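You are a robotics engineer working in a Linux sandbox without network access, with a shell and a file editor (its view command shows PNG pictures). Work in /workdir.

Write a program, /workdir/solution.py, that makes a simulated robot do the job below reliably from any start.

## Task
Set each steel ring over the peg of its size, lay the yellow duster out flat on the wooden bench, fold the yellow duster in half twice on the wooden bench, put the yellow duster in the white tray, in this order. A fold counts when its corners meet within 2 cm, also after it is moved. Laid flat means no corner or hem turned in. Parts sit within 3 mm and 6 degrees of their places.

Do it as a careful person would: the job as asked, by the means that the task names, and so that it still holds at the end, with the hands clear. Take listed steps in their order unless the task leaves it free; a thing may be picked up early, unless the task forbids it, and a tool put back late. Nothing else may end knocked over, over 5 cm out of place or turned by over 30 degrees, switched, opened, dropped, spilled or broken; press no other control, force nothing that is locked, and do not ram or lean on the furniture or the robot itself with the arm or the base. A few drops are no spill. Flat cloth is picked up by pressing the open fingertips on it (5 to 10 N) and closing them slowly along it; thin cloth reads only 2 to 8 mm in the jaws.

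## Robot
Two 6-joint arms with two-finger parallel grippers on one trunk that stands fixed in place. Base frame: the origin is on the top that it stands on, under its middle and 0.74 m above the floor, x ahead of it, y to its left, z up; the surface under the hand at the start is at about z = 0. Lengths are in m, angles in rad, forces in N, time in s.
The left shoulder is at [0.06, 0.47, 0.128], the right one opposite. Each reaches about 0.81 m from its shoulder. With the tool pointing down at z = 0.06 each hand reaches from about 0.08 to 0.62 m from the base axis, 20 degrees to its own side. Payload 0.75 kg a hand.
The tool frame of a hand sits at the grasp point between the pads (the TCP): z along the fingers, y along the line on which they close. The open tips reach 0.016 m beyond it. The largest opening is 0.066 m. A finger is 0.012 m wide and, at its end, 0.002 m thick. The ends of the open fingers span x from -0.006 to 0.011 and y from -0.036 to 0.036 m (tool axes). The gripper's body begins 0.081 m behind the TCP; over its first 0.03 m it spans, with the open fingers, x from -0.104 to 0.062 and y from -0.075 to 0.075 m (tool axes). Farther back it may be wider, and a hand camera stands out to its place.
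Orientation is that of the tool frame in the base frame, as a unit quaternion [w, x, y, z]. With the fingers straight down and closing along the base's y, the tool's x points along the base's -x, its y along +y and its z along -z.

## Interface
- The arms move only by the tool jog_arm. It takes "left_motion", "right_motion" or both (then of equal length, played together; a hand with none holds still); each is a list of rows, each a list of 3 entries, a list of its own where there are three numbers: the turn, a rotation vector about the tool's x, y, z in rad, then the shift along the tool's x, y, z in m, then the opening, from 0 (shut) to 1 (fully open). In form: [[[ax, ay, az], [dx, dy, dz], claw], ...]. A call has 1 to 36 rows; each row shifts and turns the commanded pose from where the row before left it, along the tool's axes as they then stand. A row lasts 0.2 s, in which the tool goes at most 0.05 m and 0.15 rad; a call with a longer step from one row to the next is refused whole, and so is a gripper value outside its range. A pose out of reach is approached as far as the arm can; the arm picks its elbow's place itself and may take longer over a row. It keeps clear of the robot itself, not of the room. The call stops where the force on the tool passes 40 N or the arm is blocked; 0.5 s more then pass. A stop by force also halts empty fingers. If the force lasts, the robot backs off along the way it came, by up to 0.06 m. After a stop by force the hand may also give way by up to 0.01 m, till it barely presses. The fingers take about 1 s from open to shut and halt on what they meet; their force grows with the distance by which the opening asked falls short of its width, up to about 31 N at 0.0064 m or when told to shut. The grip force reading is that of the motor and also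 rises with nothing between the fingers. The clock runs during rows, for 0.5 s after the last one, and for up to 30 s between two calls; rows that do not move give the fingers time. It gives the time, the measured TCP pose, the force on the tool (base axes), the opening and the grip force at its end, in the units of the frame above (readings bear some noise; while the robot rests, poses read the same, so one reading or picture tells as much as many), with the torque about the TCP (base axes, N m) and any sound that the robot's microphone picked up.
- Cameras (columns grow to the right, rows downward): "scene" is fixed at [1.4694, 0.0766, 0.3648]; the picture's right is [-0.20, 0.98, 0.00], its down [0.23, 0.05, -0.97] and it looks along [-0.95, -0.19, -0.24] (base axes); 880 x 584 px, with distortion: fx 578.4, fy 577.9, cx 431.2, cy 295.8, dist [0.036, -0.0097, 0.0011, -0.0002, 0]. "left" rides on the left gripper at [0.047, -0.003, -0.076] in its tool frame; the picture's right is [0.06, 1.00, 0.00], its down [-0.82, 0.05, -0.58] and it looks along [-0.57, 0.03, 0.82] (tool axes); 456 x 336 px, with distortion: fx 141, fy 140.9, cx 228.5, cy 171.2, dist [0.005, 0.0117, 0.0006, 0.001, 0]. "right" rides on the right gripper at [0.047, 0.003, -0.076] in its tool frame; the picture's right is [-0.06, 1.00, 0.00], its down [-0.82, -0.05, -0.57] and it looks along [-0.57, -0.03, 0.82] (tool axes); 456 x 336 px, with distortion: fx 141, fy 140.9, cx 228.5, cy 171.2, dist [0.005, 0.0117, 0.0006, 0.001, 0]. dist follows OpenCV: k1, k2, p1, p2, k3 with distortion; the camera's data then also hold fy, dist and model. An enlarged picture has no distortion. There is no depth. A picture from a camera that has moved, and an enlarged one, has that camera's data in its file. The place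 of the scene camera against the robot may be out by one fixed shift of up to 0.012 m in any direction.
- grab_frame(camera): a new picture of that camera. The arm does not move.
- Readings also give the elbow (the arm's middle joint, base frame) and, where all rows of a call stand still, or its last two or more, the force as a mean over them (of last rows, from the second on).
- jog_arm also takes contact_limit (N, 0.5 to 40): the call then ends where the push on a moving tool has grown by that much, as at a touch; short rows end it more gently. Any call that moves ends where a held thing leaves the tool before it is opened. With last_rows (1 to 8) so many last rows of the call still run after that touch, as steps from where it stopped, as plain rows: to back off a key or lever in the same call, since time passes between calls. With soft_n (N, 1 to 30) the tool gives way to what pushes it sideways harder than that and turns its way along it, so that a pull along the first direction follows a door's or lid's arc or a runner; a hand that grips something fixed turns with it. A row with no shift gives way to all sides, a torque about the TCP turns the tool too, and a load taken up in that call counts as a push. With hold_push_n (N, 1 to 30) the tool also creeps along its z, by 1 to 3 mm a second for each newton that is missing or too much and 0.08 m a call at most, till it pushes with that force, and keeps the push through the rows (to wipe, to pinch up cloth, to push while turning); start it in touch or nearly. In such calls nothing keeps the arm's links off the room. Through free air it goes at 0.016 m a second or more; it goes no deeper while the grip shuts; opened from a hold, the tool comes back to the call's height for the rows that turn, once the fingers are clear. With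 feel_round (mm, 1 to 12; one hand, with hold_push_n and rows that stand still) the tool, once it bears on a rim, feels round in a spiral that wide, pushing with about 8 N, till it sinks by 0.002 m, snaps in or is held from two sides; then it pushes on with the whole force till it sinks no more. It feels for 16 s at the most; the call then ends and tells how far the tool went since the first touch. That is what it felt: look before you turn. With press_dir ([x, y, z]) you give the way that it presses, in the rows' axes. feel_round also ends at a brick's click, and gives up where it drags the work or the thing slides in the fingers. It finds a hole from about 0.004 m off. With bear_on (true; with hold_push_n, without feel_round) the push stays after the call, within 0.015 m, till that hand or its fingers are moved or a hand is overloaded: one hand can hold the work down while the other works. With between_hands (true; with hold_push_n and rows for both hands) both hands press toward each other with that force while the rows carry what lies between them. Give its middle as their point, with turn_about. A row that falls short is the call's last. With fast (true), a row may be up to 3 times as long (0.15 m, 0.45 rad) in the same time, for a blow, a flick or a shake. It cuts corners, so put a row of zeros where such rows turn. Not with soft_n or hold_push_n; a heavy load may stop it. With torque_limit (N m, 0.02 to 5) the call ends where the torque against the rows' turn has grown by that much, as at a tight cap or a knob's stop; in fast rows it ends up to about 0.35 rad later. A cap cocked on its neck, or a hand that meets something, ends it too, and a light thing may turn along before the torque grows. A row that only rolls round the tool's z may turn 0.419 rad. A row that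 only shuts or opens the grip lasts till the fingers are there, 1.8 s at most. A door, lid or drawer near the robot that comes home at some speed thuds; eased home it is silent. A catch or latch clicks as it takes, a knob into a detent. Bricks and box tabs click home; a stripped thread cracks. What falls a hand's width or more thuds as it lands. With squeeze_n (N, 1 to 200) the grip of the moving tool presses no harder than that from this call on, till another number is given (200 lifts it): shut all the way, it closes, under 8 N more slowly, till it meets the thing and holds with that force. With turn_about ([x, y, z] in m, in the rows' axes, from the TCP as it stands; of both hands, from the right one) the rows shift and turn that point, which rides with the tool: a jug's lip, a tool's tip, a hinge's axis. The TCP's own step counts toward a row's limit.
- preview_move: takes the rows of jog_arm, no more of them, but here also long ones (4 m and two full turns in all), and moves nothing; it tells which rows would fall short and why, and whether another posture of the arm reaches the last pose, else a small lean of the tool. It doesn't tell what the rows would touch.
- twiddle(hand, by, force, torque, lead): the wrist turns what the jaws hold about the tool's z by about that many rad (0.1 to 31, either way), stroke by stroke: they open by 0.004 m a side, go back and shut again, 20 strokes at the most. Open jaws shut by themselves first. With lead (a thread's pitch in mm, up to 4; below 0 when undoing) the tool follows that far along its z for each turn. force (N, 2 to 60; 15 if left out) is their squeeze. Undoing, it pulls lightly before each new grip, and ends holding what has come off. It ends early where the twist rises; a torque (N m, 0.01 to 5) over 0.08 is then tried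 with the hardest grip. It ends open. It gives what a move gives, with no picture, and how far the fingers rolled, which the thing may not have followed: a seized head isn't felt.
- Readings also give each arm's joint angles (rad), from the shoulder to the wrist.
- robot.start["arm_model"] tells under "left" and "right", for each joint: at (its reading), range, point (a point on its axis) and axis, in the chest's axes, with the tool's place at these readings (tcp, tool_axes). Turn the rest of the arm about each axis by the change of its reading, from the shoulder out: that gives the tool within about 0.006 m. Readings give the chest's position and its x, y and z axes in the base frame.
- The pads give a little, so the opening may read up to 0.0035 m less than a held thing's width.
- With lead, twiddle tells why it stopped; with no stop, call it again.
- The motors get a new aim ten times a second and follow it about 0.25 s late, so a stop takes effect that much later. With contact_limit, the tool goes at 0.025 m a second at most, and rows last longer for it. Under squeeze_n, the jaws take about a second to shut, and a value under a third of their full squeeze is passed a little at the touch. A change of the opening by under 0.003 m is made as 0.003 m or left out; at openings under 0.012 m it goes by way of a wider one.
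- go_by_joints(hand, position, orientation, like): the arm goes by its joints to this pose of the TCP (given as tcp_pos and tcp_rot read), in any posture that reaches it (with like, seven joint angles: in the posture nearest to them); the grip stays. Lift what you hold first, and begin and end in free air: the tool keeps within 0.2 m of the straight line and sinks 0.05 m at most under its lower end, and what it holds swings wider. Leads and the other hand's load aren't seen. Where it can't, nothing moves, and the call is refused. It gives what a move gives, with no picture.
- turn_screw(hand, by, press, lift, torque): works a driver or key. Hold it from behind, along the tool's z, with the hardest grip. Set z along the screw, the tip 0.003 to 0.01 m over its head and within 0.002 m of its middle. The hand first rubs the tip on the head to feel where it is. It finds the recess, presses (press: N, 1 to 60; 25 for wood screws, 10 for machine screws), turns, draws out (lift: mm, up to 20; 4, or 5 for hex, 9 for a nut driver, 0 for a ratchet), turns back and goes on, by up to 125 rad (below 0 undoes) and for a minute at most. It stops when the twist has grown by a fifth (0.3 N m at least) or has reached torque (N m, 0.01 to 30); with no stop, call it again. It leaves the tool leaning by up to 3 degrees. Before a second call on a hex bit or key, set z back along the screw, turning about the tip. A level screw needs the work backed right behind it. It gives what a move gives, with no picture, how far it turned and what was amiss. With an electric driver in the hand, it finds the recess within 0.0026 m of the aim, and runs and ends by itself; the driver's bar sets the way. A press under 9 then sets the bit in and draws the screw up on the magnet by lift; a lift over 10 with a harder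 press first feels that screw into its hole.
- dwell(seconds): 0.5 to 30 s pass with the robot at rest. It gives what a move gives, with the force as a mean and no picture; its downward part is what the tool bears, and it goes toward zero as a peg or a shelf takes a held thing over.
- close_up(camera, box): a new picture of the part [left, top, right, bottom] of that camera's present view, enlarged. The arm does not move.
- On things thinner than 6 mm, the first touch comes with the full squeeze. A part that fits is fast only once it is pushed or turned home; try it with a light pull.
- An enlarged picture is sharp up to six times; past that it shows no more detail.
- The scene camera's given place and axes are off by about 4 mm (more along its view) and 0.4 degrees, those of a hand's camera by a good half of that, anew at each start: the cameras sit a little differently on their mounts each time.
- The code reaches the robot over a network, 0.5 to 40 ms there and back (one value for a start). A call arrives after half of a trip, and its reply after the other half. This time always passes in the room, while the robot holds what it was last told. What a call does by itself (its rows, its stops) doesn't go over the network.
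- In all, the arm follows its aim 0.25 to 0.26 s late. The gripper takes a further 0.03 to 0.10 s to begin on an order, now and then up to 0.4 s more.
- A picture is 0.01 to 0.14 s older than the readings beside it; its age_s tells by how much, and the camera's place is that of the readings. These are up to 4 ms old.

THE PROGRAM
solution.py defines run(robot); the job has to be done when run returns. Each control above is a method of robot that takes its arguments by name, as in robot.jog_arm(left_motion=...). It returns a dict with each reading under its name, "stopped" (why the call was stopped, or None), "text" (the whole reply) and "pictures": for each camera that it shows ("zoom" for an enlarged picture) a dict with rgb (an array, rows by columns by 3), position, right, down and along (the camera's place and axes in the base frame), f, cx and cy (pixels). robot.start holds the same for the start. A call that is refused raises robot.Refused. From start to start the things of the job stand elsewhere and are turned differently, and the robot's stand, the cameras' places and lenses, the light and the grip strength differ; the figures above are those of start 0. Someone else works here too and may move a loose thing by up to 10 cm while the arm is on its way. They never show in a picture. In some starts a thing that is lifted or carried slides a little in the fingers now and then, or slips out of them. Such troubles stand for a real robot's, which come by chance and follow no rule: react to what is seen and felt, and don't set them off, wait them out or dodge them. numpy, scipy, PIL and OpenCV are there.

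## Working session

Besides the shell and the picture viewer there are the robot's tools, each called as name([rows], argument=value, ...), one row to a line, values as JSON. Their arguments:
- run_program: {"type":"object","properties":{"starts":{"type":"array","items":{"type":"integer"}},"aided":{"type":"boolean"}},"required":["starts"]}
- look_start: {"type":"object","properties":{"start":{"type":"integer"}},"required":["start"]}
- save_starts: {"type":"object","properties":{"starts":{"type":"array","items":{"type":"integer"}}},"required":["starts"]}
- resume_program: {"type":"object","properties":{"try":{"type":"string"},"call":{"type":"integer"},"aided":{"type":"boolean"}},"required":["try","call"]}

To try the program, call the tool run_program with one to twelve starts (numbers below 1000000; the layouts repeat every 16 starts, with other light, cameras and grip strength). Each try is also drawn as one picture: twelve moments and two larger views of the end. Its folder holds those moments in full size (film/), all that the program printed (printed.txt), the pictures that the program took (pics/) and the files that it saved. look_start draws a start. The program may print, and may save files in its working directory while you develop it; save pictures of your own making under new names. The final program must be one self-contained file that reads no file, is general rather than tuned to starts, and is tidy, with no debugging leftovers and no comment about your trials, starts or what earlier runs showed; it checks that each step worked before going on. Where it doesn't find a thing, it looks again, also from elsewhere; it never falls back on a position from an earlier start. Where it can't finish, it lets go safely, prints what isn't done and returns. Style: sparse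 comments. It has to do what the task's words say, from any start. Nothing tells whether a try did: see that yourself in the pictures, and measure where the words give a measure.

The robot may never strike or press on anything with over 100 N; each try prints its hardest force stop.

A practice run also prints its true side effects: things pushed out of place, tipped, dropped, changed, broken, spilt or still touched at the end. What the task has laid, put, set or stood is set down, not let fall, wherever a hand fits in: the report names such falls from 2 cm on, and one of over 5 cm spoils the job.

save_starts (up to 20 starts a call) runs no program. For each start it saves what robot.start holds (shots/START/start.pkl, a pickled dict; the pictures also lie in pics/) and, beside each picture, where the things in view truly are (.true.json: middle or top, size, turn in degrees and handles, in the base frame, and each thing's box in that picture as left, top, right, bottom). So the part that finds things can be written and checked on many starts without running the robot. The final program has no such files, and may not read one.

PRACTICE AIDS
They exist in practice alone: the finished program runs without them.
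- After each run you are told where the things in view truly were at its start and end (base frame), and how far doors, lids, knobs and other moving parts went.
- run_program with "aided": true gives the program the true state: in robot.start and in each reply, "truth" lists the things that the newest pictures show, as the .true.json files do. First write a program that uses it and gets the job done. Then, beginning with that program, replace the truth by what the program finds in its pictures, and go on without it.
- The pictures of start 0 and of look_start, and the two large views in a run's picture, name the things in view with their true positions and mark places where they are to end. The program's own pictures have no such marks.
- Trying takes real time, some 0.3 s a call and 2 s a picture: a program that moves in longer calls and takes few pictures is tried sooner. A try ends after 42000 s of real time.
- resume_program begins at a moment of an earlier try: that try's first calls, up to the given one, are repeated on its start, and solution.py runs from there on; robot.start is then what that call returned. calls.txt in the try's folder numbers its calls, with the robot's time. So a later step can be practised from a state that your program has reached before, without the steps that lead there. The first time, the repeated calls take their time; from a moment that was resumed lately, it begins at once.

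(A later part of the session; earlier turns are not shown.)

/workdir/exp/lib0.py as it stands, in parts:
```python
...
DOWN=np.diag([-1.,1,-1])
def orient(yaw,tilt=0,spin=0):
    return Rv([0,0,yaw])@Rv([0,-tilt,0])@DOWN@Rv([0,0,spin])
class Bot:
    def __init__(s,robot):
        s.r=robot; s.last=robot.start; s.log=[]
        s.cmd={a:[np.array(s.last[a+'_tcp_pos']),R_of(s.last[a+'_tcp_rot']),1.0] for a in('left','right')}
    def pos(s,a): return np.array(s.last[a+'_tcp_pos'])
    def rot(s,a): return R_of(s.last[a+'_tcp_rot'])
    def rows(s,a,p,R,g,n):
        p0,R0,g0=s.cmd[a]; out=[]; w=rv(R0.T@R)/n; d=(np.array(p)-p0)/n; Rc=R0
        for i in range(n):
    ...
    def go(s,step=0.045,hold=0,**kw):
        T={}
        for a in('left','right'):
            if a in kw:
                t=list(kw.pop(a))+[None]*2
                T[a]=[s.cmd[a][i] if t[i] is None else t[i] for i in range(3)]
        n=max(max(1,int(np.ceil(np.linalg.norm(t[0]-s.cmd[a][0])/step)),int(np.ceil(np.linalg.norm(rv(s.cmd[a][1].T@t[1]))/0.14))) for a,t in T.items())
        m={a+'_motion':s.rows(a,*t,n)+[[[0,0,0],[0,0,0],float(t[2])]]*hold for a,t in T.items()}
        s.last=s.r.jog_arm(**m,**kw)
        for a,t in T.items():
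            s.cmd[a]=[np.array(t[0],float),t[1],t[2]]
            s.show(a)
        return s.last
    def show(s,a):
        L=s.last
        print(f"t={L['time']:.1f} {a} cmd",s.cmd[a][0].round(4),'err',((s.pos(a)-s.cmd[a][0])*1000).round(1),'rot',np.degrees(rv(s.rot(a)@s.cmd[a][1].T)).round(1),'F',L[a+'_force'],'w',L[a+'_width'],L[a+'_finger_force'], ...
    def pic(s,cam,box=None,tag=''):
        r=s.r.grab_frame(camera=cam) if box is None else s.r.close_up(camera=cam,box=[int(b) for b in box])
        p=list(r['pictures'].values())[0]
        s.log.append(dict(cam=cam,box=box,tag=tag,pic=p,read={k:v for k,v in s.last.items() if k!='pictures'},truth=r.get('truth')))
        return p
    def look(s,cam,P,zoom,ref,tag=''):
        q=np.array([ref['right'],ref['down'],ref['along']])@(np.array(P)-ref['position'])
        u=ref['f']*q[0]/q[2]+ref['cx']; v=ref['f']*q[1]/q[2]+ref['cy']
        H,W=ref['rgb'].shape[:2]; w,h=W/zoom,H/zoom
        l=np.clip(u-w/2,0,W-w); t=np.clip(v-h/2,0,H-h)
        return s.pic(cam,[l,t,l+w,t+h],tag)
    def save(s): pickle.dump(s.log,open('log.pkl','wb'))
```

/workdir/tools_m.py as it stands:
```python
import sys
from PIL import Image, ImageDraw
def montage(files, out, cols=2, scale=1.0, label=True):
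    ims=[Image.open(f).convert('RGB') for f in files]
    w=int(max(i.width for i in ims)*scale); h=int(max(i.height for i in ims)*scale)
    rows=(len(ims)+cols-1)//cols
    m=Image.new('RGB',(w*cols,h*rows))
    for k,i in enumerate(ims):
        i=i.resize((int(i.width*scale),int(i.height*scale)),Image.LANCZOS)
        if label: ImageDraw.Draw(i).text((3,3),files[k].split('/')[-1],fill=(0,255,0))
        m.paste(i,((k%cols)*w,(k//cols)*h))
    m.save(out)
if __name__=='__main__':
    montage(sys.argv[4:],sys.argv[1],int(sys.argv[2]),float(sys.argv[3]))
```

View /tmp/a.png

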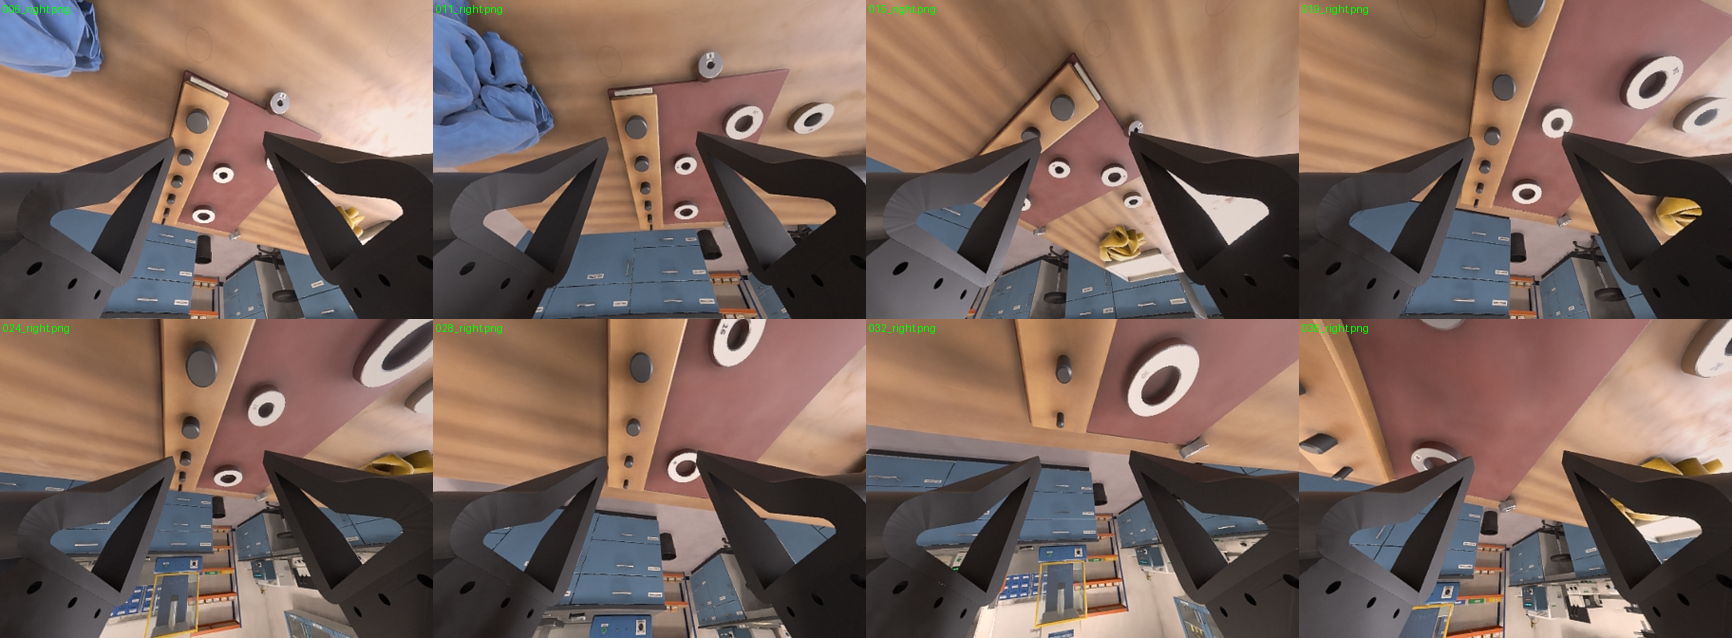

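```bash
cd /workdir; ls runs/003_start5/pics/*.png | xargs -n1 basename | tr '\n' ' '; python3 tools_m.py /tmp/a.png 2 1 runs/003_start5/pics/{002,004}_zoom.png runs/003_start3/pics/{003,009}_zoom.png
```

```text
000_left.png 000_right.png 000_scene.png 001_zoom.png 002_zoom.png 003_zoom.png 006_right.png 007_zoom.png 008_zoom.png 011_right.png 012_zoom.png 013_zoom.png 015_right.png 016_zoom.png 017_zoom.png 019_right.png 020_zoom.png 021_zoom.png 024_right.png 025_zoom.png 026_zoom.png 028_right.png 029_zoom.png 030_zoom.png 032_right.png 033_zoom.png 034_zoom.png 036_right.png 037_zoom.png 038_zoom.png 041_right.png 042_zoom.png 043_zoom.png 045_right.png 046_zoom.png 047_zoom.png 072_zoom.png Traceback (most recent call last):
  File "/workdir/tools_m.py", line 14, in <module>
    montage(sys.argv[4:],sys.argv[1],int(sys.argv[2]),float(sys.argv[3]))
    ~~~~~~~^^^^^^^^^^^^^^^^^^^^^^^^^^^^^^^^^^^^^^^^^^^^^^^^^^^^^^^^^^^^^^
  File "/workdir/tools_m.py", line 4, in montage
    ims=[Image.open(f).convert('RGB') for f in files]
         ~~~~~~~~~~^^^
    fp = builtins.open(filename, "rb")
FileNotFoundError: [Errno 2] No such file or directory: 'runs/003_start5/pics/004_zoom.png'
```

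View /tmp/a.png

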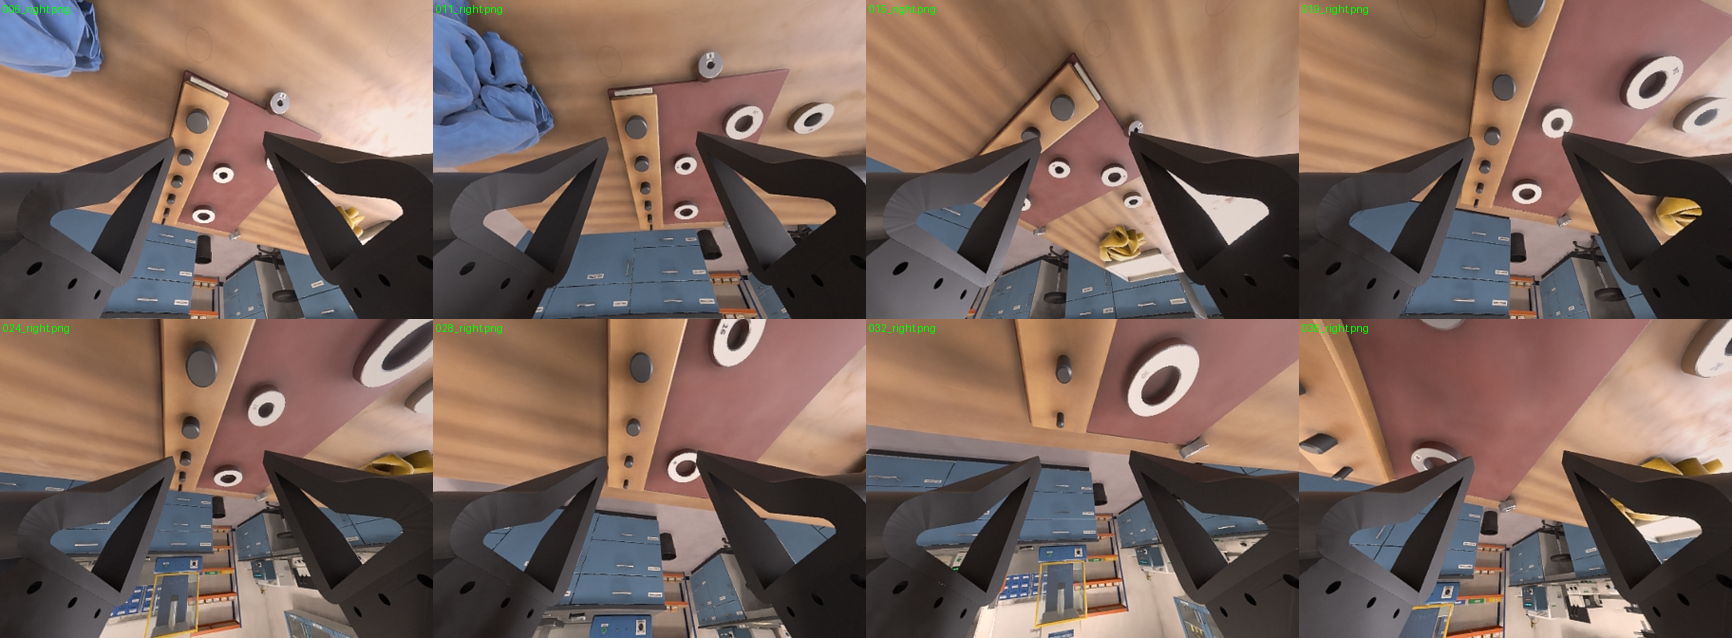

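```bash
cd /workdir; python3 tools_m.py /tmp/a.png 2 1 runs/003_start5/pics/{001,003}_zoom.png runs/003_start3/pics/{003,072}_zoom.png
```

```text
Traceback (most recent call last):
  File "/workdir/tools_m.py", line 14, in <module>
    montage(sys.argv[4:],sys.argv[1],int(sys.argv[2]),float(sys.argv[3]))
    ~~~~~~~^^^^^^^^^^^^^^^^^^^^^^^^^^^^^^^^^^^^^^^^^^^^^^^^^^^^^^^^^^^^^^
  File "/workdir/tools_m.py", line 4, in montage
    ims=[Image.open(f).convert('RGB') for f in files]
         ~~~~~~~~~~^^^
FileNotFoundError: [Errno 2] No such file or directory: 'runs/003_start3/pics/072_zoom.png'
```

View /tmp/a.png

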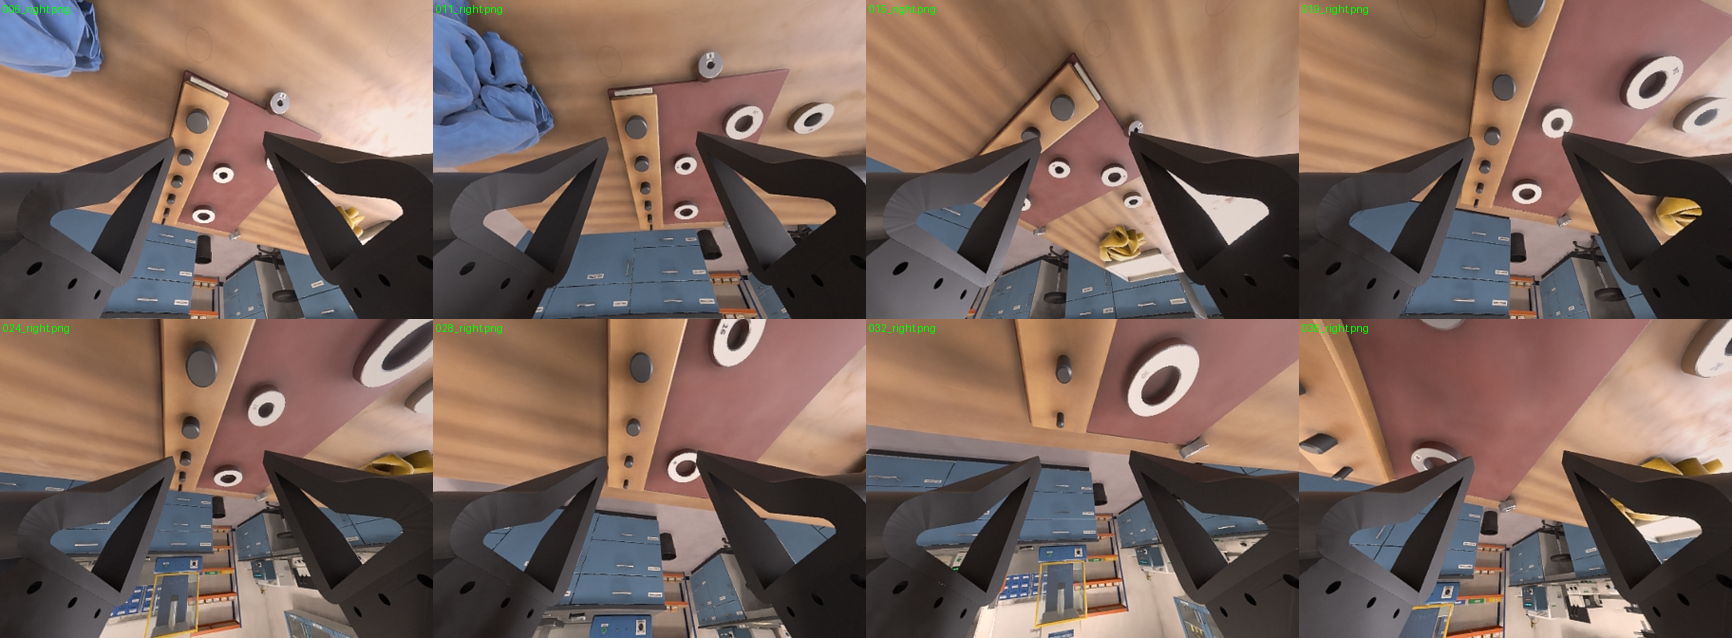

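```bash
cd /workdir; sed -i 's/^def montage(files, out, cols=2, scale=1.0, label=True):/import os\ndef montage(files, out, cols=2, scale=1.0, label=True):\n    if os.path.exists(out): os.remove(out)/' tools_m.py; python3 tools_m.py /tmp/a.png 2 0.9 runs/003_start5/pics/{001,003,072}_zoom.png runs/003_start3/pics/003_zoom.png
```

```text
(no output)
```

View /tmp/a.png

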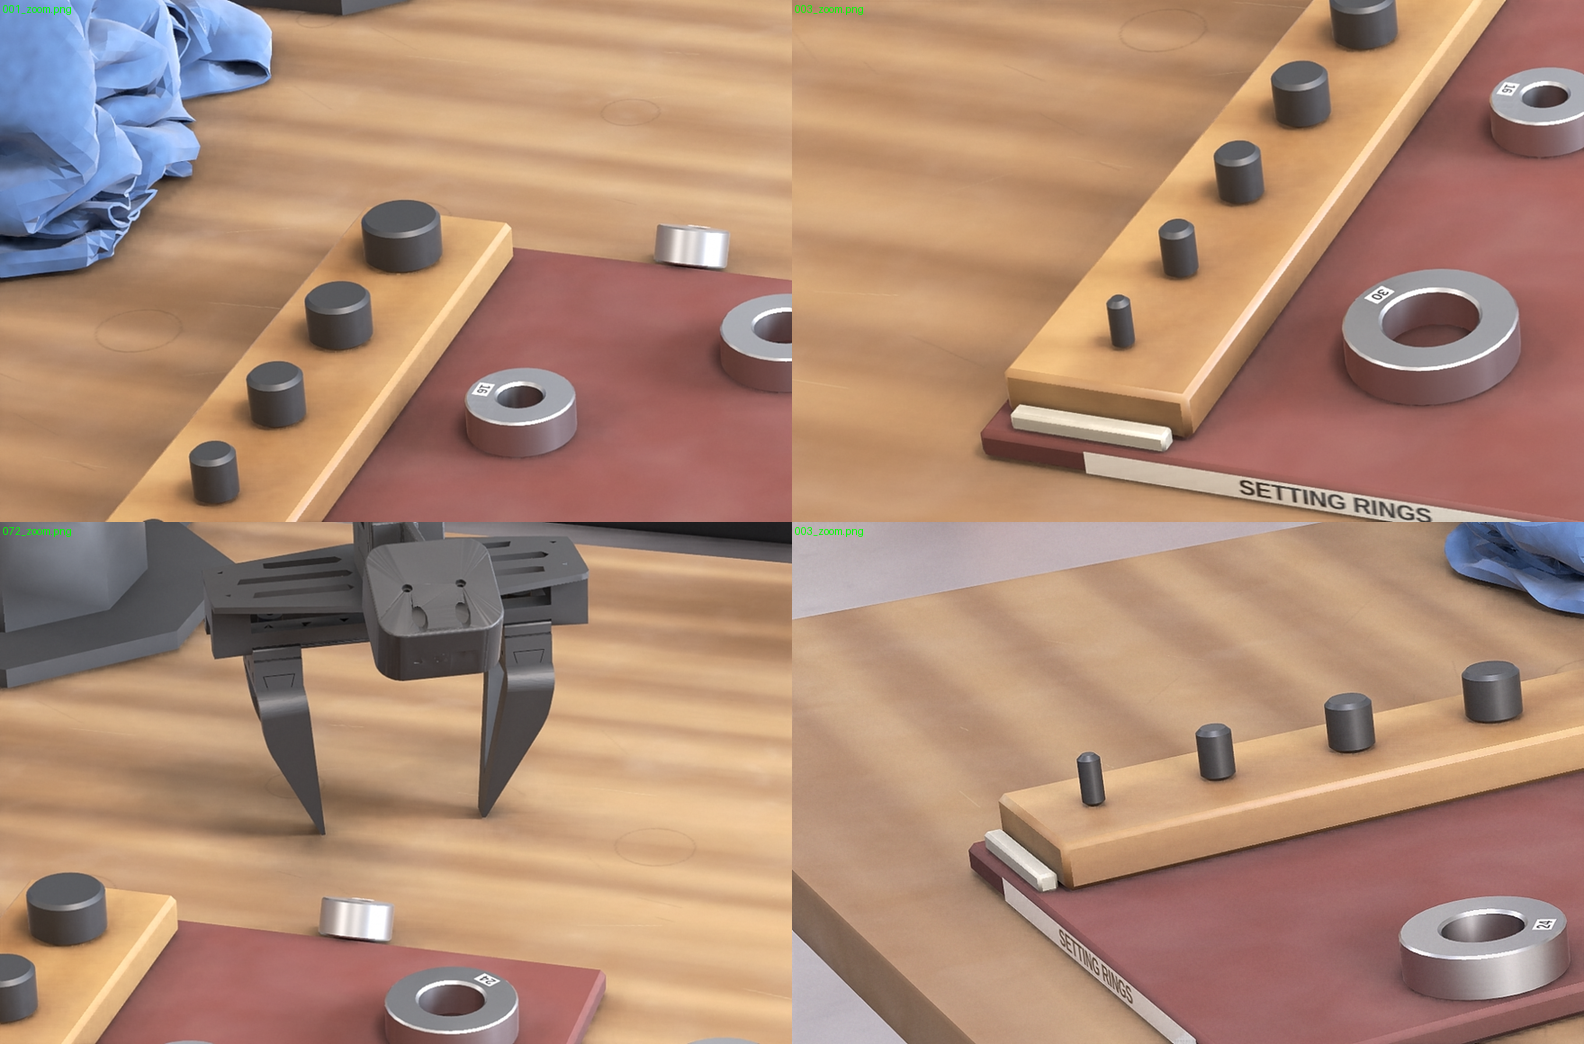

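```bash
cd /workdir; cat > exp/fit0.py <<'EOF'
import numpy as np, cv2, pickle
from scipy.spatial.transform import Rotation as Rot
from scipy.optimize import least_squares
from scipy.ndimage import map_coordinates, gaussian_filter1d
def Rv(v): return Rot.from_rotvec(v).as_matrix()
def rv(R): return Rot.from_matrix(R).as_rotvec()
def R_of(q): return Rot.from_quat([q[1],q[2],q[3],q[0]]).as_matrix()
class Cam:
    def __init__(s,p):
        s.rgb=p['rgb']; R=np.c_[p['right'],p['down'],p['along']]; u,_,v=np.linalg.svd(R); s.R=u@v; s.p=np.array(p['position'],float)
        s.f=np.array([p['f'],p.get('fy',p['f'])]); s.c=np.array([p['cx'],p['cy']]); s.k=np.array(p.get('dist',np.zeros(5)))
    def proj(s,P,x=None):
        R,p=(s.R,s.p) if x is None else (Rv(x[:3])@s.R,s.p+x[3:6])
        q=(P-p)@R; z=np.maximum(q[...,2],1e-3); x=q[...,0]/z; y=q[...,1]/z
        k1,k2,p1,p2,k3=s.k; r2=x*x+y*y; f=1+k1*r2+k2*r2*r2
        return np.stack([x*f+2*p1*x*y+p2*(r2+2*x*x),y*f+p1*(r2+2*y*y)+2*p2*x*y],-1)*s.f+s.c
A=np.linspace(0,2*np.pi,48,endpoint=False); C=np.c_[np.cos(A),np.sin(A),0*A]
def body(c,prof): return np.concatenate([C*r+[0,0,z] for r,z in prof])+c
def hull_samples(u,n=48):
    h=cv2.convexHull(u.astype(np.float32),returnPoints=False)[:,0]
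    i=h; j=np.roll(h,-1); L=np.linalg.norm(u[j]-u[i],axis=1); cum=np.r_[0,np.cumsum(L)]
    s=(np.arange(n)+.5)/n*cum[-1]; k=np.searchsorted(cum,s)-1; t=(s-cum[k])/L[k]
    d=(u[j]-u[i])[k]/L[k,None]; nn=np.c_[d[:,1],-d[:,0]]
    pts=u[i[k]]*(1-t[:,None])+u[j[k]]*t[:,None]
    if ((pts-pts.mean(0))*nn).sum()<0: nn=-nn
    return i[k],j[k],t[:,None],pts,nn
def edge(img,pts,nn,rng,sign,off=0.0):
    s=np.arange(-rng,rng+.01,.5); q=pts[:,None]+nn[:,None]*s[None,:,None]-off
    v=map_coordinates(img,[q[...,1],q[...,0]],order=1,mode='nearest')
    g=sign*gaussian_filter1d(v,1.5,axis=1,order=1); k=np.clip(g.argmax(1),1,len(s)-2); r=np.arange(len(k))
    a,b,c=g[r,k-1],g[r,k],g[r,k+1]; d=s[k]+.5*np.clip(.5*(a-c)/np.minimum(a-2*b+c,-1e-6),-1,1)
    H,W=img.shape; ok=(b>2)&(pts[:,0]>3)&(pts[:,0]<W-4)&(pts[:,1]>3)&(pts[:,1]<H-4)
    return pts+nn*d[:,None],ok
EOF
cat > /tmp/t2.py <<'EOF'
import sys; sys.path.insert(0,'/workdir/exp')
from fit0 import *
np.set_printoptions(precision=2,suppress=True,linewidth=200)
D=[30,24,20,16,12,8]
runs=[pickle.load(open(f'/workdir/runs/003_start{s}/log.pkl','rb')) for s in (0,3,5)]
# params: 3 cams x6, peg x(6), r(6), cr, cz, z0
def pegs(m,k):
    r=m[6+k]; return body([m[k],-0.3,0],[(r-m[15],m[14]),(r,m[14]+m[15]),(r,.043-m[13]),(r-m[12],.043)])
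m0=np.r_[0.405+0.05*np.arange(6),np.array(D)/2000-0.0003,0.002,0.002,0.026,0.001]
x=np.r_[m0,np.zeros(18)]
x[16:22]=np.r_[np.radians([0.1,-0.67,-0.11]),-.0026,-.0012,-.0009]
x[22:28]=np.r_[np.radians([0.11,-0.17,.23]),-.003,-.0037,-.0029]
x[28:34]=np.r_[np.radians([0.17,0.16,.02]),-.0053,.0007,-.0019]
for rng in (25,15,8,4,3,3):
    obs=[]
    for ri,L in enumerate(runs):
        for e in L[:3]:
            cam=Cam(e['pic']); img=cam.rgb[...,0].astype(float)
            xc=x[16+6*ri:22+6*ri]
            for k in range(6):
                i,j,t,pts,nn=hull_samples(cam.proj(pegs(x,k),xc))
                q,ok=edge(img,pts,nn,rng,1)
                if ok.sum()>30: obs.append((ri,cam,k,i[ok],j[ok],t[ok],q[ok],nn[ok]))
            for T in runs[ri][0]['truth']:
                if 'setting ring' in T['name'] and T['tilt']==0:
                    P=body(T['centre'],[(T['size'][0]/2-.0008,.007)])
                    i,j,t,pts,nn=hull_samples(cam.proj(P,xc))
                    q,ok=edge(cam.rgb[...,2].astype(float),pts,nn,rng,-1)
                    if ok.sum()>30: obs.append((ri,cam,P,i[ok],j[ok],t[ok],q[ok],nn[ok]))
    def res(x):
        o=[]
        for ri,cam,k,i,j,t,q,nn in obs:
            u=cam.proj(pegs(x,k) if isinstance(k,int) else k,x[16+6*ri:22+6*ri]); o.append(((u[i]*(1-t)+u[j]*t-q)*nn).sum(1)*(1 if isinstance(k,int) else .3))
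        o.append(x[16:]/np.tile([.007]*3+[.007]*3,3)); o.append([(x[:6].mean()-0.53)*1e3])
        return np.concatenate(o)
    f=least_squares(res,x,loss='soft_l1',f_scale=0.5,x_scale=1e-3); x=f.x
    print(rng,len(obs),np.median(np.abs(f.fun)).round(2),x[:16]*1000)
print(x[16:].reshape(3,6)*[57.3,57.3,57.3,1e3,1e3,1e3])
pickle.dump(x,open('/tmp/x.pkl','wb'))
EOF
python3 /tmp/t2.py
```

```text
25 40 1.65 [409.87 467.56 522.   499.69 620.17 660.72  14.36  10.51   9.3  254.29   5.47   3.41   1.44   3.01  24.22   5.74]
15 52 0.72 [406.61 467.81 523.46 502.83 619.46 659.83  14.34  11.31   9.29 142.61   5.35   3.43   1.32   2.02  24.53   4.11]
8 51 0.38 [ 405.73  467.11  522.8   506.06  618.91  659.39   14.22   11.28    9.31 1539.06    5.39    3.43    1.23    1.46   25.32    2.66]
4 40 0.17 [ 408.22  469.31  524.85  495.25  620.93  661.44   14.37   11.41    9.41 1653.52    5.44    3.47    1.34    1.52   26.02    1.37]
3 37 0.14 [  408.5    469.63   525.23   493.25   621.41   661.98    14.39    11.42     9.42 29128.05     5.45     3.47     1.37     1.53    26.02     1.22]
3 39 0.15 [   408.61    469.74    525.35    492.63    621.54    662.13     14.39     11.43      9.43 116601.39      5.46      3.47      1.39      1.54     26.01      1.18]
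[[ -0.26  -0.35  -0.14   2.76   1.9   -6.63]
 [  0.24  -0.11   0.22  -2.54  -0.23   0.88]
 [ -0.16   0.5   -0.1   -5.75   1.23 -11.45]]
```

```bash
cd /workdir; sed -i 's/0.405+0.05\*np.arange(6)/np.array([.405,.466,.521,.572,.617,.658])/; s/o.append(\[(x\[:6\].mean()-0.53)\*1e3\])/o.append([0])/; s/np.array(D)\/2000-0.0003,0.002,0.002/np.array(D)\/2000-0.0005,0.0015,0.0015/' /tmp/t2.py; python3 /tmp/t2.py
```

```text
25 61 0.57 [408.29 469.36 524.93 575.41 620.95 661.42  14.36  11.35   9.31   7.35   5.37   3.41   1.99   2.24  25.54   3.07]
15 59 0.29 [407.53 468.52 523.93 574.32 619.65 659.98  14.28  11.32   9.32   7.35   5.38   3.42   1.35   1.67  26.15   1.19]
8 60 0.22 [407.45 468.54 524.07 574.55 619.98 660.41  14.3   11.34   9.36   7.38   5.4    3.44   1.41   1.56  26.55  -0.03]
4 50 0.17 [407.9  469.12 524.78 575.41 621.   661.58  14.44  11.46   9.48   7.49   5.5    3.52   1.44   1.61  26.33   0.14]
3 46 0.15 [408.15 469.28 524.89 575.48 621.06 661.63  14.39  11.41   9.43   7.44   5.45   3.47   1.41   1.53  26.61  -0.49]
3 47 0.16 [407.96 469.22 524.93 575.63 621.3  661.95  14.47  11.49   9.5    7.52   5.52   3.54   1.46   1.63  26.29   0.1 ]
[[ -0.25  -0.36  -0.13   4.33   2.88  -5.62]
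 [  0.14  -0.07   0.11   0.12   0.59  -1.07]
 [ -0.18   0.49  -0.08  -4.36   2.71 -10.09]]
```

```bash
cd /workdir; cat > /tmp/t3.py <<'EOF'
import sys; sys.path.insert(0,'/workdir/exp')
from fit0 import *
np.set_printoptions(precision=1,suppress=True,linewidth=200)
D=np.array([30,24,20,16,12,8])/1000
PX=0.409+np.r_[0,np.cumsum([61.1,55.6,50.6,45.5,40.5])]/1000
def peg(k):
    r=D[k]/2-.0005; return body([PX[k],-0.3,0],[(r,.0263),(r,.0415),(r-.0015,.043)])
out=[]
for s in (0,3,5):
    L=pickle.load(open(f'/workdir/runs/003_start{s}/log.pkl','rb'))
    rings=[T for T in L[0]['truth'] if 'setting ring' in T['name'] and T['tilt']==0]
    # finger mask from the darkest steady pixels
    full=[e for e in L if e['cam']=='right' and e['box'] is None]
    fm=np.max([e['pic']['rgb'].max(2) for e in full],0)<125
    fm=cv2.dilate(fm.astype(np.uint8),np.ones((5,5)))>0
    c0=Cam(full[0]['pic'])
    x=np.zeros(6); 
    for n in range(3,33,3):
        cams=[Cam(L[n]['pic']),Cam(L[n+1]['pic'])]
        items=[(peg(k),0,1) for k in range(6)]+[(body(T['centre'],[(T['size'][0]/2-.0006,.007)]),2,-1) for T in rings]
        if n==3:
            cam=cams[0]; best=None; im=cam.rgb.astype(float)
            P=np.r_[[[PX[k],-.3,.038] for k in range(6)]]; Q=np.concatenate([body(T['centre'],[(T['size'][0]*.38,.007)])[::6] for T in rings])
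            r0=cv2.GaussianBlur(im[...,0],(0,0),1.5); w=cv2.GaussianBlur(im[...,2]*2-im[...,0],(0,0),1); r0[fm]=150; w[fm]=50
            g=np.radians(np.arange(-6,6.1,.5))
            for a in g:
                for b in g:
                    for c in g:
                        xx=np.r_[a,b,c,0,0,0]; dp=(Rv(xx[:3])-np.eye(3))@(cam.p-L[n]['read']['right_tcp_pos']); xx[3:]=dp
                        u=cam.proj(np.r_[P,Q],xx).round().astype(int); u[:,0]=u[:,0].clip(0,455); u[:,1]=u[:,1].clip(0,335)
                        sc=-r0[u[:6,1],u[:6,0]].mean()+w[u[6:,1],u[6:,0]].mean()
                        if best is None or sc>best[0]: best=(sc,xx)
            x=best[1]
        for rng in (5,4,3,2,1.5):
            obs=[]
            for ci,cam in enumerate(cams):
                for P,ch,sg in items:
                    if ((P-cam.p)@cam.R)[:,2].min()<.03: continue
                    i,j,t,pts,nn=hull_samples(cam.proj(P,x),24)
                    q,ok=edge(cam.rgb[...,ch].astype(float),pts,nn,rng*(1+ci),sg)
                    uf=((pts-cam.c)/cam.f*c0.f+c0.c).round().astype(int)
                    ok&=~fm[uf[:,1].clip(0,335),uf[:,0].clip(0,455)]
                    if ok.sum()>12: obs.append((cam,P,i[ok],j[ok],t[ok],q[ok],nn[ok]))
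            def res(x):
                o=[x[:3]/.1,x[3:]/.02]
                for cam,P,i,j,t,q,nn in obs:
                    u=cam.proj(P,x); o.append(((u[i]*(1-t)+u[j]*t-q)*nn).sum(1))
                return np.concatenate(o)
            f=least_squares(res,x,loss='cauchy',f_scale=0.3*rng,x_scale=1e-3); x=f.x
        rd=L[n]['read']; tcp=np.array(rd['right_tcp_pos']); Rt=R_of(rd['right_tcp_rot'])
        dt=cams[0].p+x[3:]+Rv(x[:3])@(tcp-cams[0].p)-tcp
        print(s,n//3,len(obs),'%.2f'%np.median(np.abs(f.fun)),'rot',np.degrees(x[:3]),'tool',np.degrees(Rt.T@x[:3]),'dtcp',dt*1000,'tool',Rt.T@dt*1000,'q',np.degrees(rd['right_joint angles']).round())
        out.append((s,n,x,dt,rd))
pickle.dump(out,open('/tmp/hc.pkl','wb'))
EOF
python3 /tmp/t3.py
```

```text
0 1 14 0.28 rot [-0.4 -0.2 -2. ] tool [0.4 0.  2. ] dtcp [-3.1 -2.   2.1] tool [ 3.6 -0.3 -2.1] q [29.  7.  0. 98.  1. 75.  1.]
0 2 12 0.22 rot [-0.   0.2 -1.9] tool [-0.   0.2  1.9] dtcp [-2.9 -2.5  3.6] tool [ 2.9 -2.5 -3.7] q [29.  7.  0. 98.  1. 75. 28.]
0 3 10 0.36 rot [ 0.1  0.  -2.3] tool [-0.  -0.1  2.3] dtcp [-2.3 -2.7  2.4] tool [ 3.5  0.5 -2.4] q [ 29.   7.   0.  98.   1.  75. -28.]
0 4 12 0.25 rot [-0.3  0.5 -2. ] tool [0.  0.6 2.1] dtcp [-2.5 -1.8  3.9] tool [ 3.  -0.6 -3.9] q [23. 25.  0. 76.  1. 79. -0.]
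0 5 14 0.28 rot [ 0.6  0.7 -1.9] tool [-0.   0.4  2.1] dtcp [-3.4 -2.1  2.8] tool [ 2.7 -0.5 -4.1] q [23. 13.  0. 98.  1. 47. -0.]
0 6 11 0.25 rot [ 0.3  0.8 -2.2] tool [-0.3  0.6  2.2] dtcp [-2.3 -2.2  3.5] tool [ 2.5 -1.3 -3.8] q [20. 38.  0. 53.  1. 83.  2.]
0 7 6 0.26 rot [ 1.7  1.8 -2.1] tool [-1.   1.2  2.9] dtcp [-2.8 -3.2  3. ] tool [ 2.  -2.2 -4.3] q [18. 39.  0. 59.  1. 56.  1.]
0 8 3 0.17 rot [-3.2  0.3 -3.6] tool [3.4 1.9 2.8] dtcp [-4.7  8.6 -1.8] tool [0.  9.8 1.9] q [33. 38.  0. 62.  0. 65.  2.]
0 9 9 0.40 rot [-0.6  0.  -2.3] tool [0.4 0.4 2.3] dtcp [-1.8 -1.1  2.8] tool [ 2.1  0.4 -2.8] q [43. 24.  0. 79.  0. 78.  3.]
0 10 14 0.26 rot [-0.4 -0.1 -1.9] tool [0.4 0.1 1.9] dtcp [-2.9 -2.2  2.4] tool [ 3.7 -0.5 -2.4] q [29.  8.  0. 98.  1. 74.  0.]
3 1 16 0.31 rot [-0.6 -0.4  2.1] tool [ 0.7 -0.  -2.1] dtcp [ 0.1  5.6 -3. ] tool [-2.8  4.9  3. ] q [29.  7.  0. 98.  1. 75.  1.]
3 2 17 0.30 rot [-0.2 -0.2  2.1] tool [ 0.2 -0.1 -2.1] dtcp [ 2.1  4.7 -2.5] tool [-2.2  4.6  2.6] q [29.  7.  0. 98.  1. 75. 28.]
3 3 12 0.47 rot [-0.8 -0.7  1.7] tool [ 1.1  0.3 -1.7] dtcp [-2.   5.8 -4.1] tool [-3.8  4.9  4.2] q [ 29.   7.   0.  98.   1.  75. -28.]
3 4 13 0.33 rot [ 0.1 -0.3  2. ] tool [ 0.1 -0.3 -2. ] dtcp [ 0.1  4.7 -3. ] tool [-1.9  4.2  3. ] q [23. 25.  0. 75.  1. 80. -0.]
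3 5 14 0.33 rot [-1.  -0.3  2.1] tool [ 0.2  0.2 -2.3] dtcp [ 1.5  6.7 -1.4] tool [-3.2  5.5  2.9] q [23. 13.  0. 98.  1. 47. -0.]
3 6 8 0.28 rot [-0.7  0.7  1.6] tool [ 0.3  0.9 -1.6] dtcp [ 2.1  5.6 -2.5] tool [-3.4  4.7  2.9] q [20. 38.  0. 53.  1. 83.  2.]
3 7 4 0.26 rot [-2.7  1.8  0.5] tool [ 1.7  2.5 -1.3] dtcp [ 4.5  8.4 -1.8] tool [-5.3  6.6  4.7] q [18. 39.  0. 59.  1. 57.  1.]
3 8 3 0.25 rot [-4.1  1.9  2.4] tool [ 1.8  3.8 -3. ] dtcp [ 7.1 11.5 -2.4] tool [-10.9   6.1   5.7] q [33. 38.  0. 61. -0. 66.  2.]
3 9 10 0.35 rot [-0.2 -0.2  2.3] tool [ 0.3 -0.  -2.3] dtcp [ 1.7  3.1 -3. ] tool [-3.3  1.3  3. ] q [43. 24.  0. 78.  0. 78.  3.]
3 10 15 0.31 rot [-0.5 -0.4  2.1] tool [ 0.6 -0.1 -2.1] dtcp [ 0.3  5.5 -2.9] tool [-2.9  4.7  3. ] q [29.  8.  0. 97.  1. 75.  1.]
5 1 13 0.24 rot [ 2.3  0.2 -2.1] tool [-2.1 -0.9  2.1] dtcp [-4.1 -0.1  1.3] tool [ 3.7  1.8 -1.3] q [30.  7.  0. 99. -1. 75.  1.]
5 2 14 0.26 rot [ 2.1  0.2 -2.2] tool [-2.1  0.2  2.2] dtcp [-4.7  0.1  1.1] tool [ 4.7  0.2 -1.1] q [30.  8.  0. 98. -1. 75. 29.]
5 3 10 0.41 rot [ 2.1  0.7 -2.7] tool [-1.8 -1.4  2.6] dtcp [-2.6  1.   1.7] tool [ 0.6  2.7 -1.7] q [ 30.   8.   0.  98.  -1.  75. -28.]
5 4 14 0.28 rot [ 2.2  0.2 -2.1] tool [-2.2 -0.7  2.1] dtcp [-3.5 -0.8  0.9] tool [ 3.6  0.7 -0.9] q [24. 26.  0. 75. -1. 80.  0.]
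5 5 13 0.27 rot [ 2.7  0.3 -2.3] tool [-1.6 -0.8  3.1] dtcp [-2.3 -2.1  1.9] tool [ 2.  -1.1 -2.8] q [24. 13.  0. 98. -2. 47.  1.]
5 6 9 0.27 rot [ 2.8  0.5 -2. ] tool [-2.6 -0.3  2.3] dtcp [-2.5 -2.3  0.7] tool [ 3.  -1.5 -1. ] q [20. 39.  0. 53. -1. 83.  3.]
5 7 5 0.26 rot [ 1.   3.9 -3.6] tool [-0.4  3.5  4.2] dtcp [ 1.8 -1.1  2.1] tool [-2.2 -1.6 -1.3] q [18. 40.  0. 58. -1. 57.  1.]
5 8 2 0.11 rot [ 1.5 -0.3 -3.2] tool [-0.2 -1.   3.4] dtcp [-5.3  5.8  1.8] tool [ 0.9  7.7 -2.2] q [34. 38.  0. 63. -2. 65.  2.]
5 9 7 0.42 rot [ 0.9  1.2 -3. ] tool [-1.6  0.4  2.9] dtcp [-1.2  4.1 -0.1] tool [-1.7  3.9 -0. ] q [43. 25.  0. 79. -1. 78.  3.]
5 10 13 0.27 rot [ 2.3  0.2 -2.1] tool [-2.2 -0.9  2.1] dtcp [-3.9 -0.4  0.9] tool [ 3.6  1.5 -0.9] q [29.  9.  0. 97. -1. 75.  1.]
```

```bash
cd /workdir
python3 - <<'EOF'
s=open('/workdir/exp/lib0.py').read()
s=s.replace("R_of(s.last[a+'_tcp_rot']),1.0] for","DOWN.copy(),1.0] for")
s=s.replace("class Bot:","""_LOG=open('log.txt','w',buffering=1)
def log(*a): print(*a,file=_LOG)
SH={'left':np.array([.06,.47,.128]),'right':np.array([.06,-.47,.128])}
def azim(a,p): return np.arctan2(p[1]-SH[a][1],p[0]-SH[a][0])
def need_tilt(a,p,lim=0.585):
    for t in np.arange(0,1.5,.02):
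        if np.linalg.norm(np.array(p)-0.2*orient(azim(a,p),t)[:,2]-SH[a])<lim: return t
    return 1.5
def pose(a,p,yaw=None,tilt=None):
    p=np.array(p,float); az=azim(a,p); t=need_tilt(a,p) if tilt is None else tilt
    return p,orient(az,t,0 if yaw is None else az-yaw)
class Bot:
    def cloth(s,show=True):
        T=[t for t in s.truth if t['name']=='yellow duster']
        if not T: log('no duster'); return None
        T=T[0]; c=np.array(T['own_corners'])
        if show: log('   duster',T['centre'],'own',T['own_corners'],'open',T['lies_open'],'top',T['top_z'],'sides',np.linalg.norm(c-np.roll(c,1,0),axis=1).round(3),{k:v for k,v in T.items() if k not in('name','centre','own_corners','lies_open','top_z','corners','box')})
        return T
    def resync(s,a): s.cmd[a][0]=s.pos(a)""")
s=s.replace('print(f"t={L','log(f"rt={time.time()-s.t0:.0f} t={L').replace("s.log=[]","s.log=[]; s.t0=time.time(); s.truth=s.last.get('truth')")
s=s.replace("s.last=s.r.jog_arm(**m,**kw)","s.last=s.r.jog_arm(**m,**kw); s.truth=s.last.get('truth')")
s=s.replace("p=list(r['pictures'].values())[0]","p=list(r['pictures'].values())[0]; s.truth=r.get('truth')")
s=s.replace("L['stopped'] or '',","")
s=s.replace("    def save(s)","""    def sheet(s,name='sheet.jpg',cols=4,w=440,cams=None):
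        from PIL import Image, ImageDraw
        E=[e for e in s.log if cams is None or e['cam'] in cams]; h=int(w*.7); m=Image.new('RGB',(w*cols,h*((len(E)+cols-1)//cols)))
        for k,e in enumerate(E):
            i=Image.fromarray(e['pic']['rgb']); i.thumbnail((w,h)); ImageDraw.Draw(i).text((3,3),f"{k} {e['tag']}",fill=(0,255,0)); m.paste(i,(k%cols*w,k//cols*h))
        m.save(name,quality=88)
    def save(s)""")
open('/workdir/exp/lib0.py','w').write(s)
EOF
cat > exp/e2.py <<'EOF'
def run(robot):
    b=Bot(robot); sc=robot.start['pictures']['scene']
    T=b.cloth(); c=np.array(T['centre'])
    b.go(right=pose('right',[0.3,-0.3,0.25]),left=pose('left',[c[0]-.03,c[1]+.02,0.12]))
    b.pic('left',None,'above')
    b.go(left=pose('left',[c[0],c[1],0.09]))
    b.go(left=(np.array([c[0],c[1],0.035]),),step=.02)
    b.look('scene',c,4,sc,'down'); b.cloth()
    b.go(left=(None,None,0),hold=5)
    b.look('scene',c,4,sc,'shut'); b.cloth()
    b.go(left=pose('left',[c[0]-.05,c[1]+.03,0.15]),step=.03)
    b.look('scene',c+[0,0,.05],3,sc,'lift'); b.cloth()
    b.go(left=pose('left',[0.3,0.12,0.3]),step=.03,hold=3)
    b.look('scene',[.3,.12,.2],2.5,sc,'hang'); b.cloth()
    b.pic('left',None,'hang')
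    b.go(left=pose('left',[0.3,0.12,0.2]),step=.03)
    b.go(left=pose('left',[0.2,0.2,0.04]),step=.03)
    b.go(left=(None,None,1),hold=4)
    b.go(left=pose('left',[0.22,0.17,0.22]),hold=2)
    b.look('scene',[.28,.15,.0],3,sc,'laid'); b.cloth()
    b.pic('left',None,'laid')
    b.sheet(); b.save()
EOF
cat exp/lib0.py exp/e2.py > solution.py
```

```text
(no output)
```

run_program(starts=[0,3], aided=true)

```text
start 0: the program ran to its end; ended at 19 s after 18 calls; force stops 0; side effects: none; picture: runs/004_start0/film.png
truly, at the start (base frame, m): eight millimetre setting ring middle [0.262, -0.141, 0.007], turned -117.0 degrees; twelve millimetre setting ring middle [0.474, -0.058, 0.007], turned 151.0 degrees; sixteen millimetre setting ring middle [0.505, -0.175, 0.017], turned 74.0 degrees; twenty millimetre setting ring middle [0.585, 0.052, 0.007], turned -152.0 degrees; twenty-four millimetre setting ring middle [0.37, -0.119, 0.017], turned 113.0 degrees; thirty millimetre setting ring middle [0.652, -0.19, 0.017], turned 75.0 degrees; yellow duster middle [0.49, 0.114, 0.019], its own corners [[0.46, 0.045, 0.001], [0.412, 0.153, 0.001], [0.454, 0.189, 0.001], [0.581, 0.144, 0.001]], 23% lying open; wooden bench top [0.335, -0.05, 0.0], turned 90.0 degrees; white tray top [0.584, 0.359, 0.003], turned 91.0 degrees; red kit board middle [0.53, -0.22, 0.008], turned 90.0 degrees; ring stand middle [0.53, -0.3, 0.027], turned 90.0 degrees; plated test bolt middle [0.48, -0.05, -0.152], turned 90.0 degrees; plated test bolt middle [0.48, 0.015, -0.152], turned 90.0 degrees; plated test bolt middle [0.48, -0.115, -0.152], turned 90.0 degrees; duster tray middle [0.584, 0.359, 0.011], turned 91.0 degrees
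truly, at the end (base frame, m): eight millimetre setting ring middle [0.262, -0.141, 0.007], turned -117.0 degrees; twelve millimetre setting ring middle [0.474, -0.058, 0.007], turned 151.0 degrees; sixteen millimetre setting ring middle [0.505, -0.175, 0.017], turned 74.0 degrees; twenty millimetre setting ring middle [0.585, 0.052, 0.007], turned -152.0 degrees; twenty-four millimetre setting ring middle [0.37, -0.119, 0.017], turned 113.0 degrees; thirty millimetre setting ring middle [0.652, -0.19, 0.017], turned 75.0 degrees; yellow duster middle [0.21, 0.185, 0.015], its own corners [[0.247, 0.125, 0.001], [0.182, 0.28, 0.001], [0.207, 0.278, 0.002], [0.311, 0.129, 0.002]], 26% lying open; wooden bench top [0.335, -0.05, 0.0], turned 90.0 degrees; white tray top [0.584, 0.359, 0.003], turned 91.0 degrees; blue t-shirt middle [0.338, -0.522, 0.044], its own corners (two of the hem, then the upper outer ends) [[0.33, -0.428, 0.003], [0.356, -0.532, 0.002], [0.209, -0.441, 0.012], [0.397, -0.453, 0.001]], the middle of its top edge [0.306, -0.632, 0.005], 12% lying open; ring stand middle [0.53, -0.3, 0.027], turned 90.0 degrees; red kit board middle [0.53, -0.22, 0.008], turned 90.0 degrees; beige kit board middle [0.395, 0.17, -0.189], turned 90.0 degrees

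start 3: the program ran to its end; ended at 23 s after 18 calls; force stops 0; side effects: none; picture: runs/004_start3/film.png
truly, at the start (base frame, m): eight millimetre setting ring middle [0.412, -0.162, 0.017], turned -169.0 degrees; twelve millimetre setting ring middle [0.309, -0.157, 0.007], turned -54.0 degrees; sixteen millimetre setting ring middle [0.501, -0.196, 0.017], turned 138.0 degrees; twenty millimetre setting ring middle [0.386, -0.215, 0.017], turned 16.0 degrees; twenty-four millimetre setting ring middle [0.61, -0.133, 0.017], turned -127.0 degrees; thirty millimetre setting ring middle [0.486, -0.066, 0.007], turned -170.0 degrees; yellow duster middle [0.55, 0.092, 0.018], its own corners [[0.541, 0.021, 0.001], [0.464, 0.101, 0.013], [0.48, 0.149, 0.008], [0.614, 0.119, 0.001]], 26% lying open; wooden bench top [0.335, -0.05, 0.0], turned 90.0 degrees; white tray top [0.603, 0.338, 0.003], turned 88.0 degrees; red kit board middle [0.53, -0.22, 0.008], turned 90.0 degrees; ring stand middle [0.53, -0.3, 0.027], turned 90.0 degrees; duster tray middle [0.603, 0.338, 0.011], turned 88.0 degrees
truly, at the end (base frame, m): eight millimetre setting ring middle [0.412, -0.162, 0.017], turned -169.0 degrees; twelve millimetre setting ring middle [0.309, -0.157, 0.007], turned -54.0 degrees; sixteen millimetre setting ring middle [0.501, -0.196, 0.017], turned 138.0 degrees; twenty millimetre setting ring middle [0.386, -0.215, 0.017], turned 16.0 degrees; twenty-four millimetre setting ring middle [0.61, -0.133, 0.017], turned -127.0 degrees; thirty millimetre setting ring middle [0.486, -0.066, 0.007], turned -170.0 degrees; yellow duster middle [0.2, 0.199, 0.018], its own corners [[0.2, 0.207, 0.001], [0.144, 0.271, 0.001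], [0.135, 0.236, 0.023], [0.27, 0.175, 0.001]], 23% lying open; wooden bench top [0.335, -0.05, 0.0], turned 90.0 degrees; white tray top [0.603, 0.338, 0.003], turned 88.0 degrees; blue t-shirt middle [0.338, -0.522, 0.044], its own corners (two of the hem, then the upper outer ends) [[0.33, -0.428, 0.003], [0.356, -0.532, 0.002], [0.209, -0.441, 0.012], [0.397, -0.453, 0.001]], the middle of its top edge [0.306, -0.632, 0.005], 12% lying open; ring stand middle [0.53, -0.3, 0.027], turned 90.0 degrees; red kit board middle [0.53, -0.22, 0.008], turned 90.0 degrees; grey kit board middle [0.088, 0.17, -0.189], turned 90.0 degrees; beige kit board middle [0.395, 0.17, -0.189], turned 90.0 degrees
```

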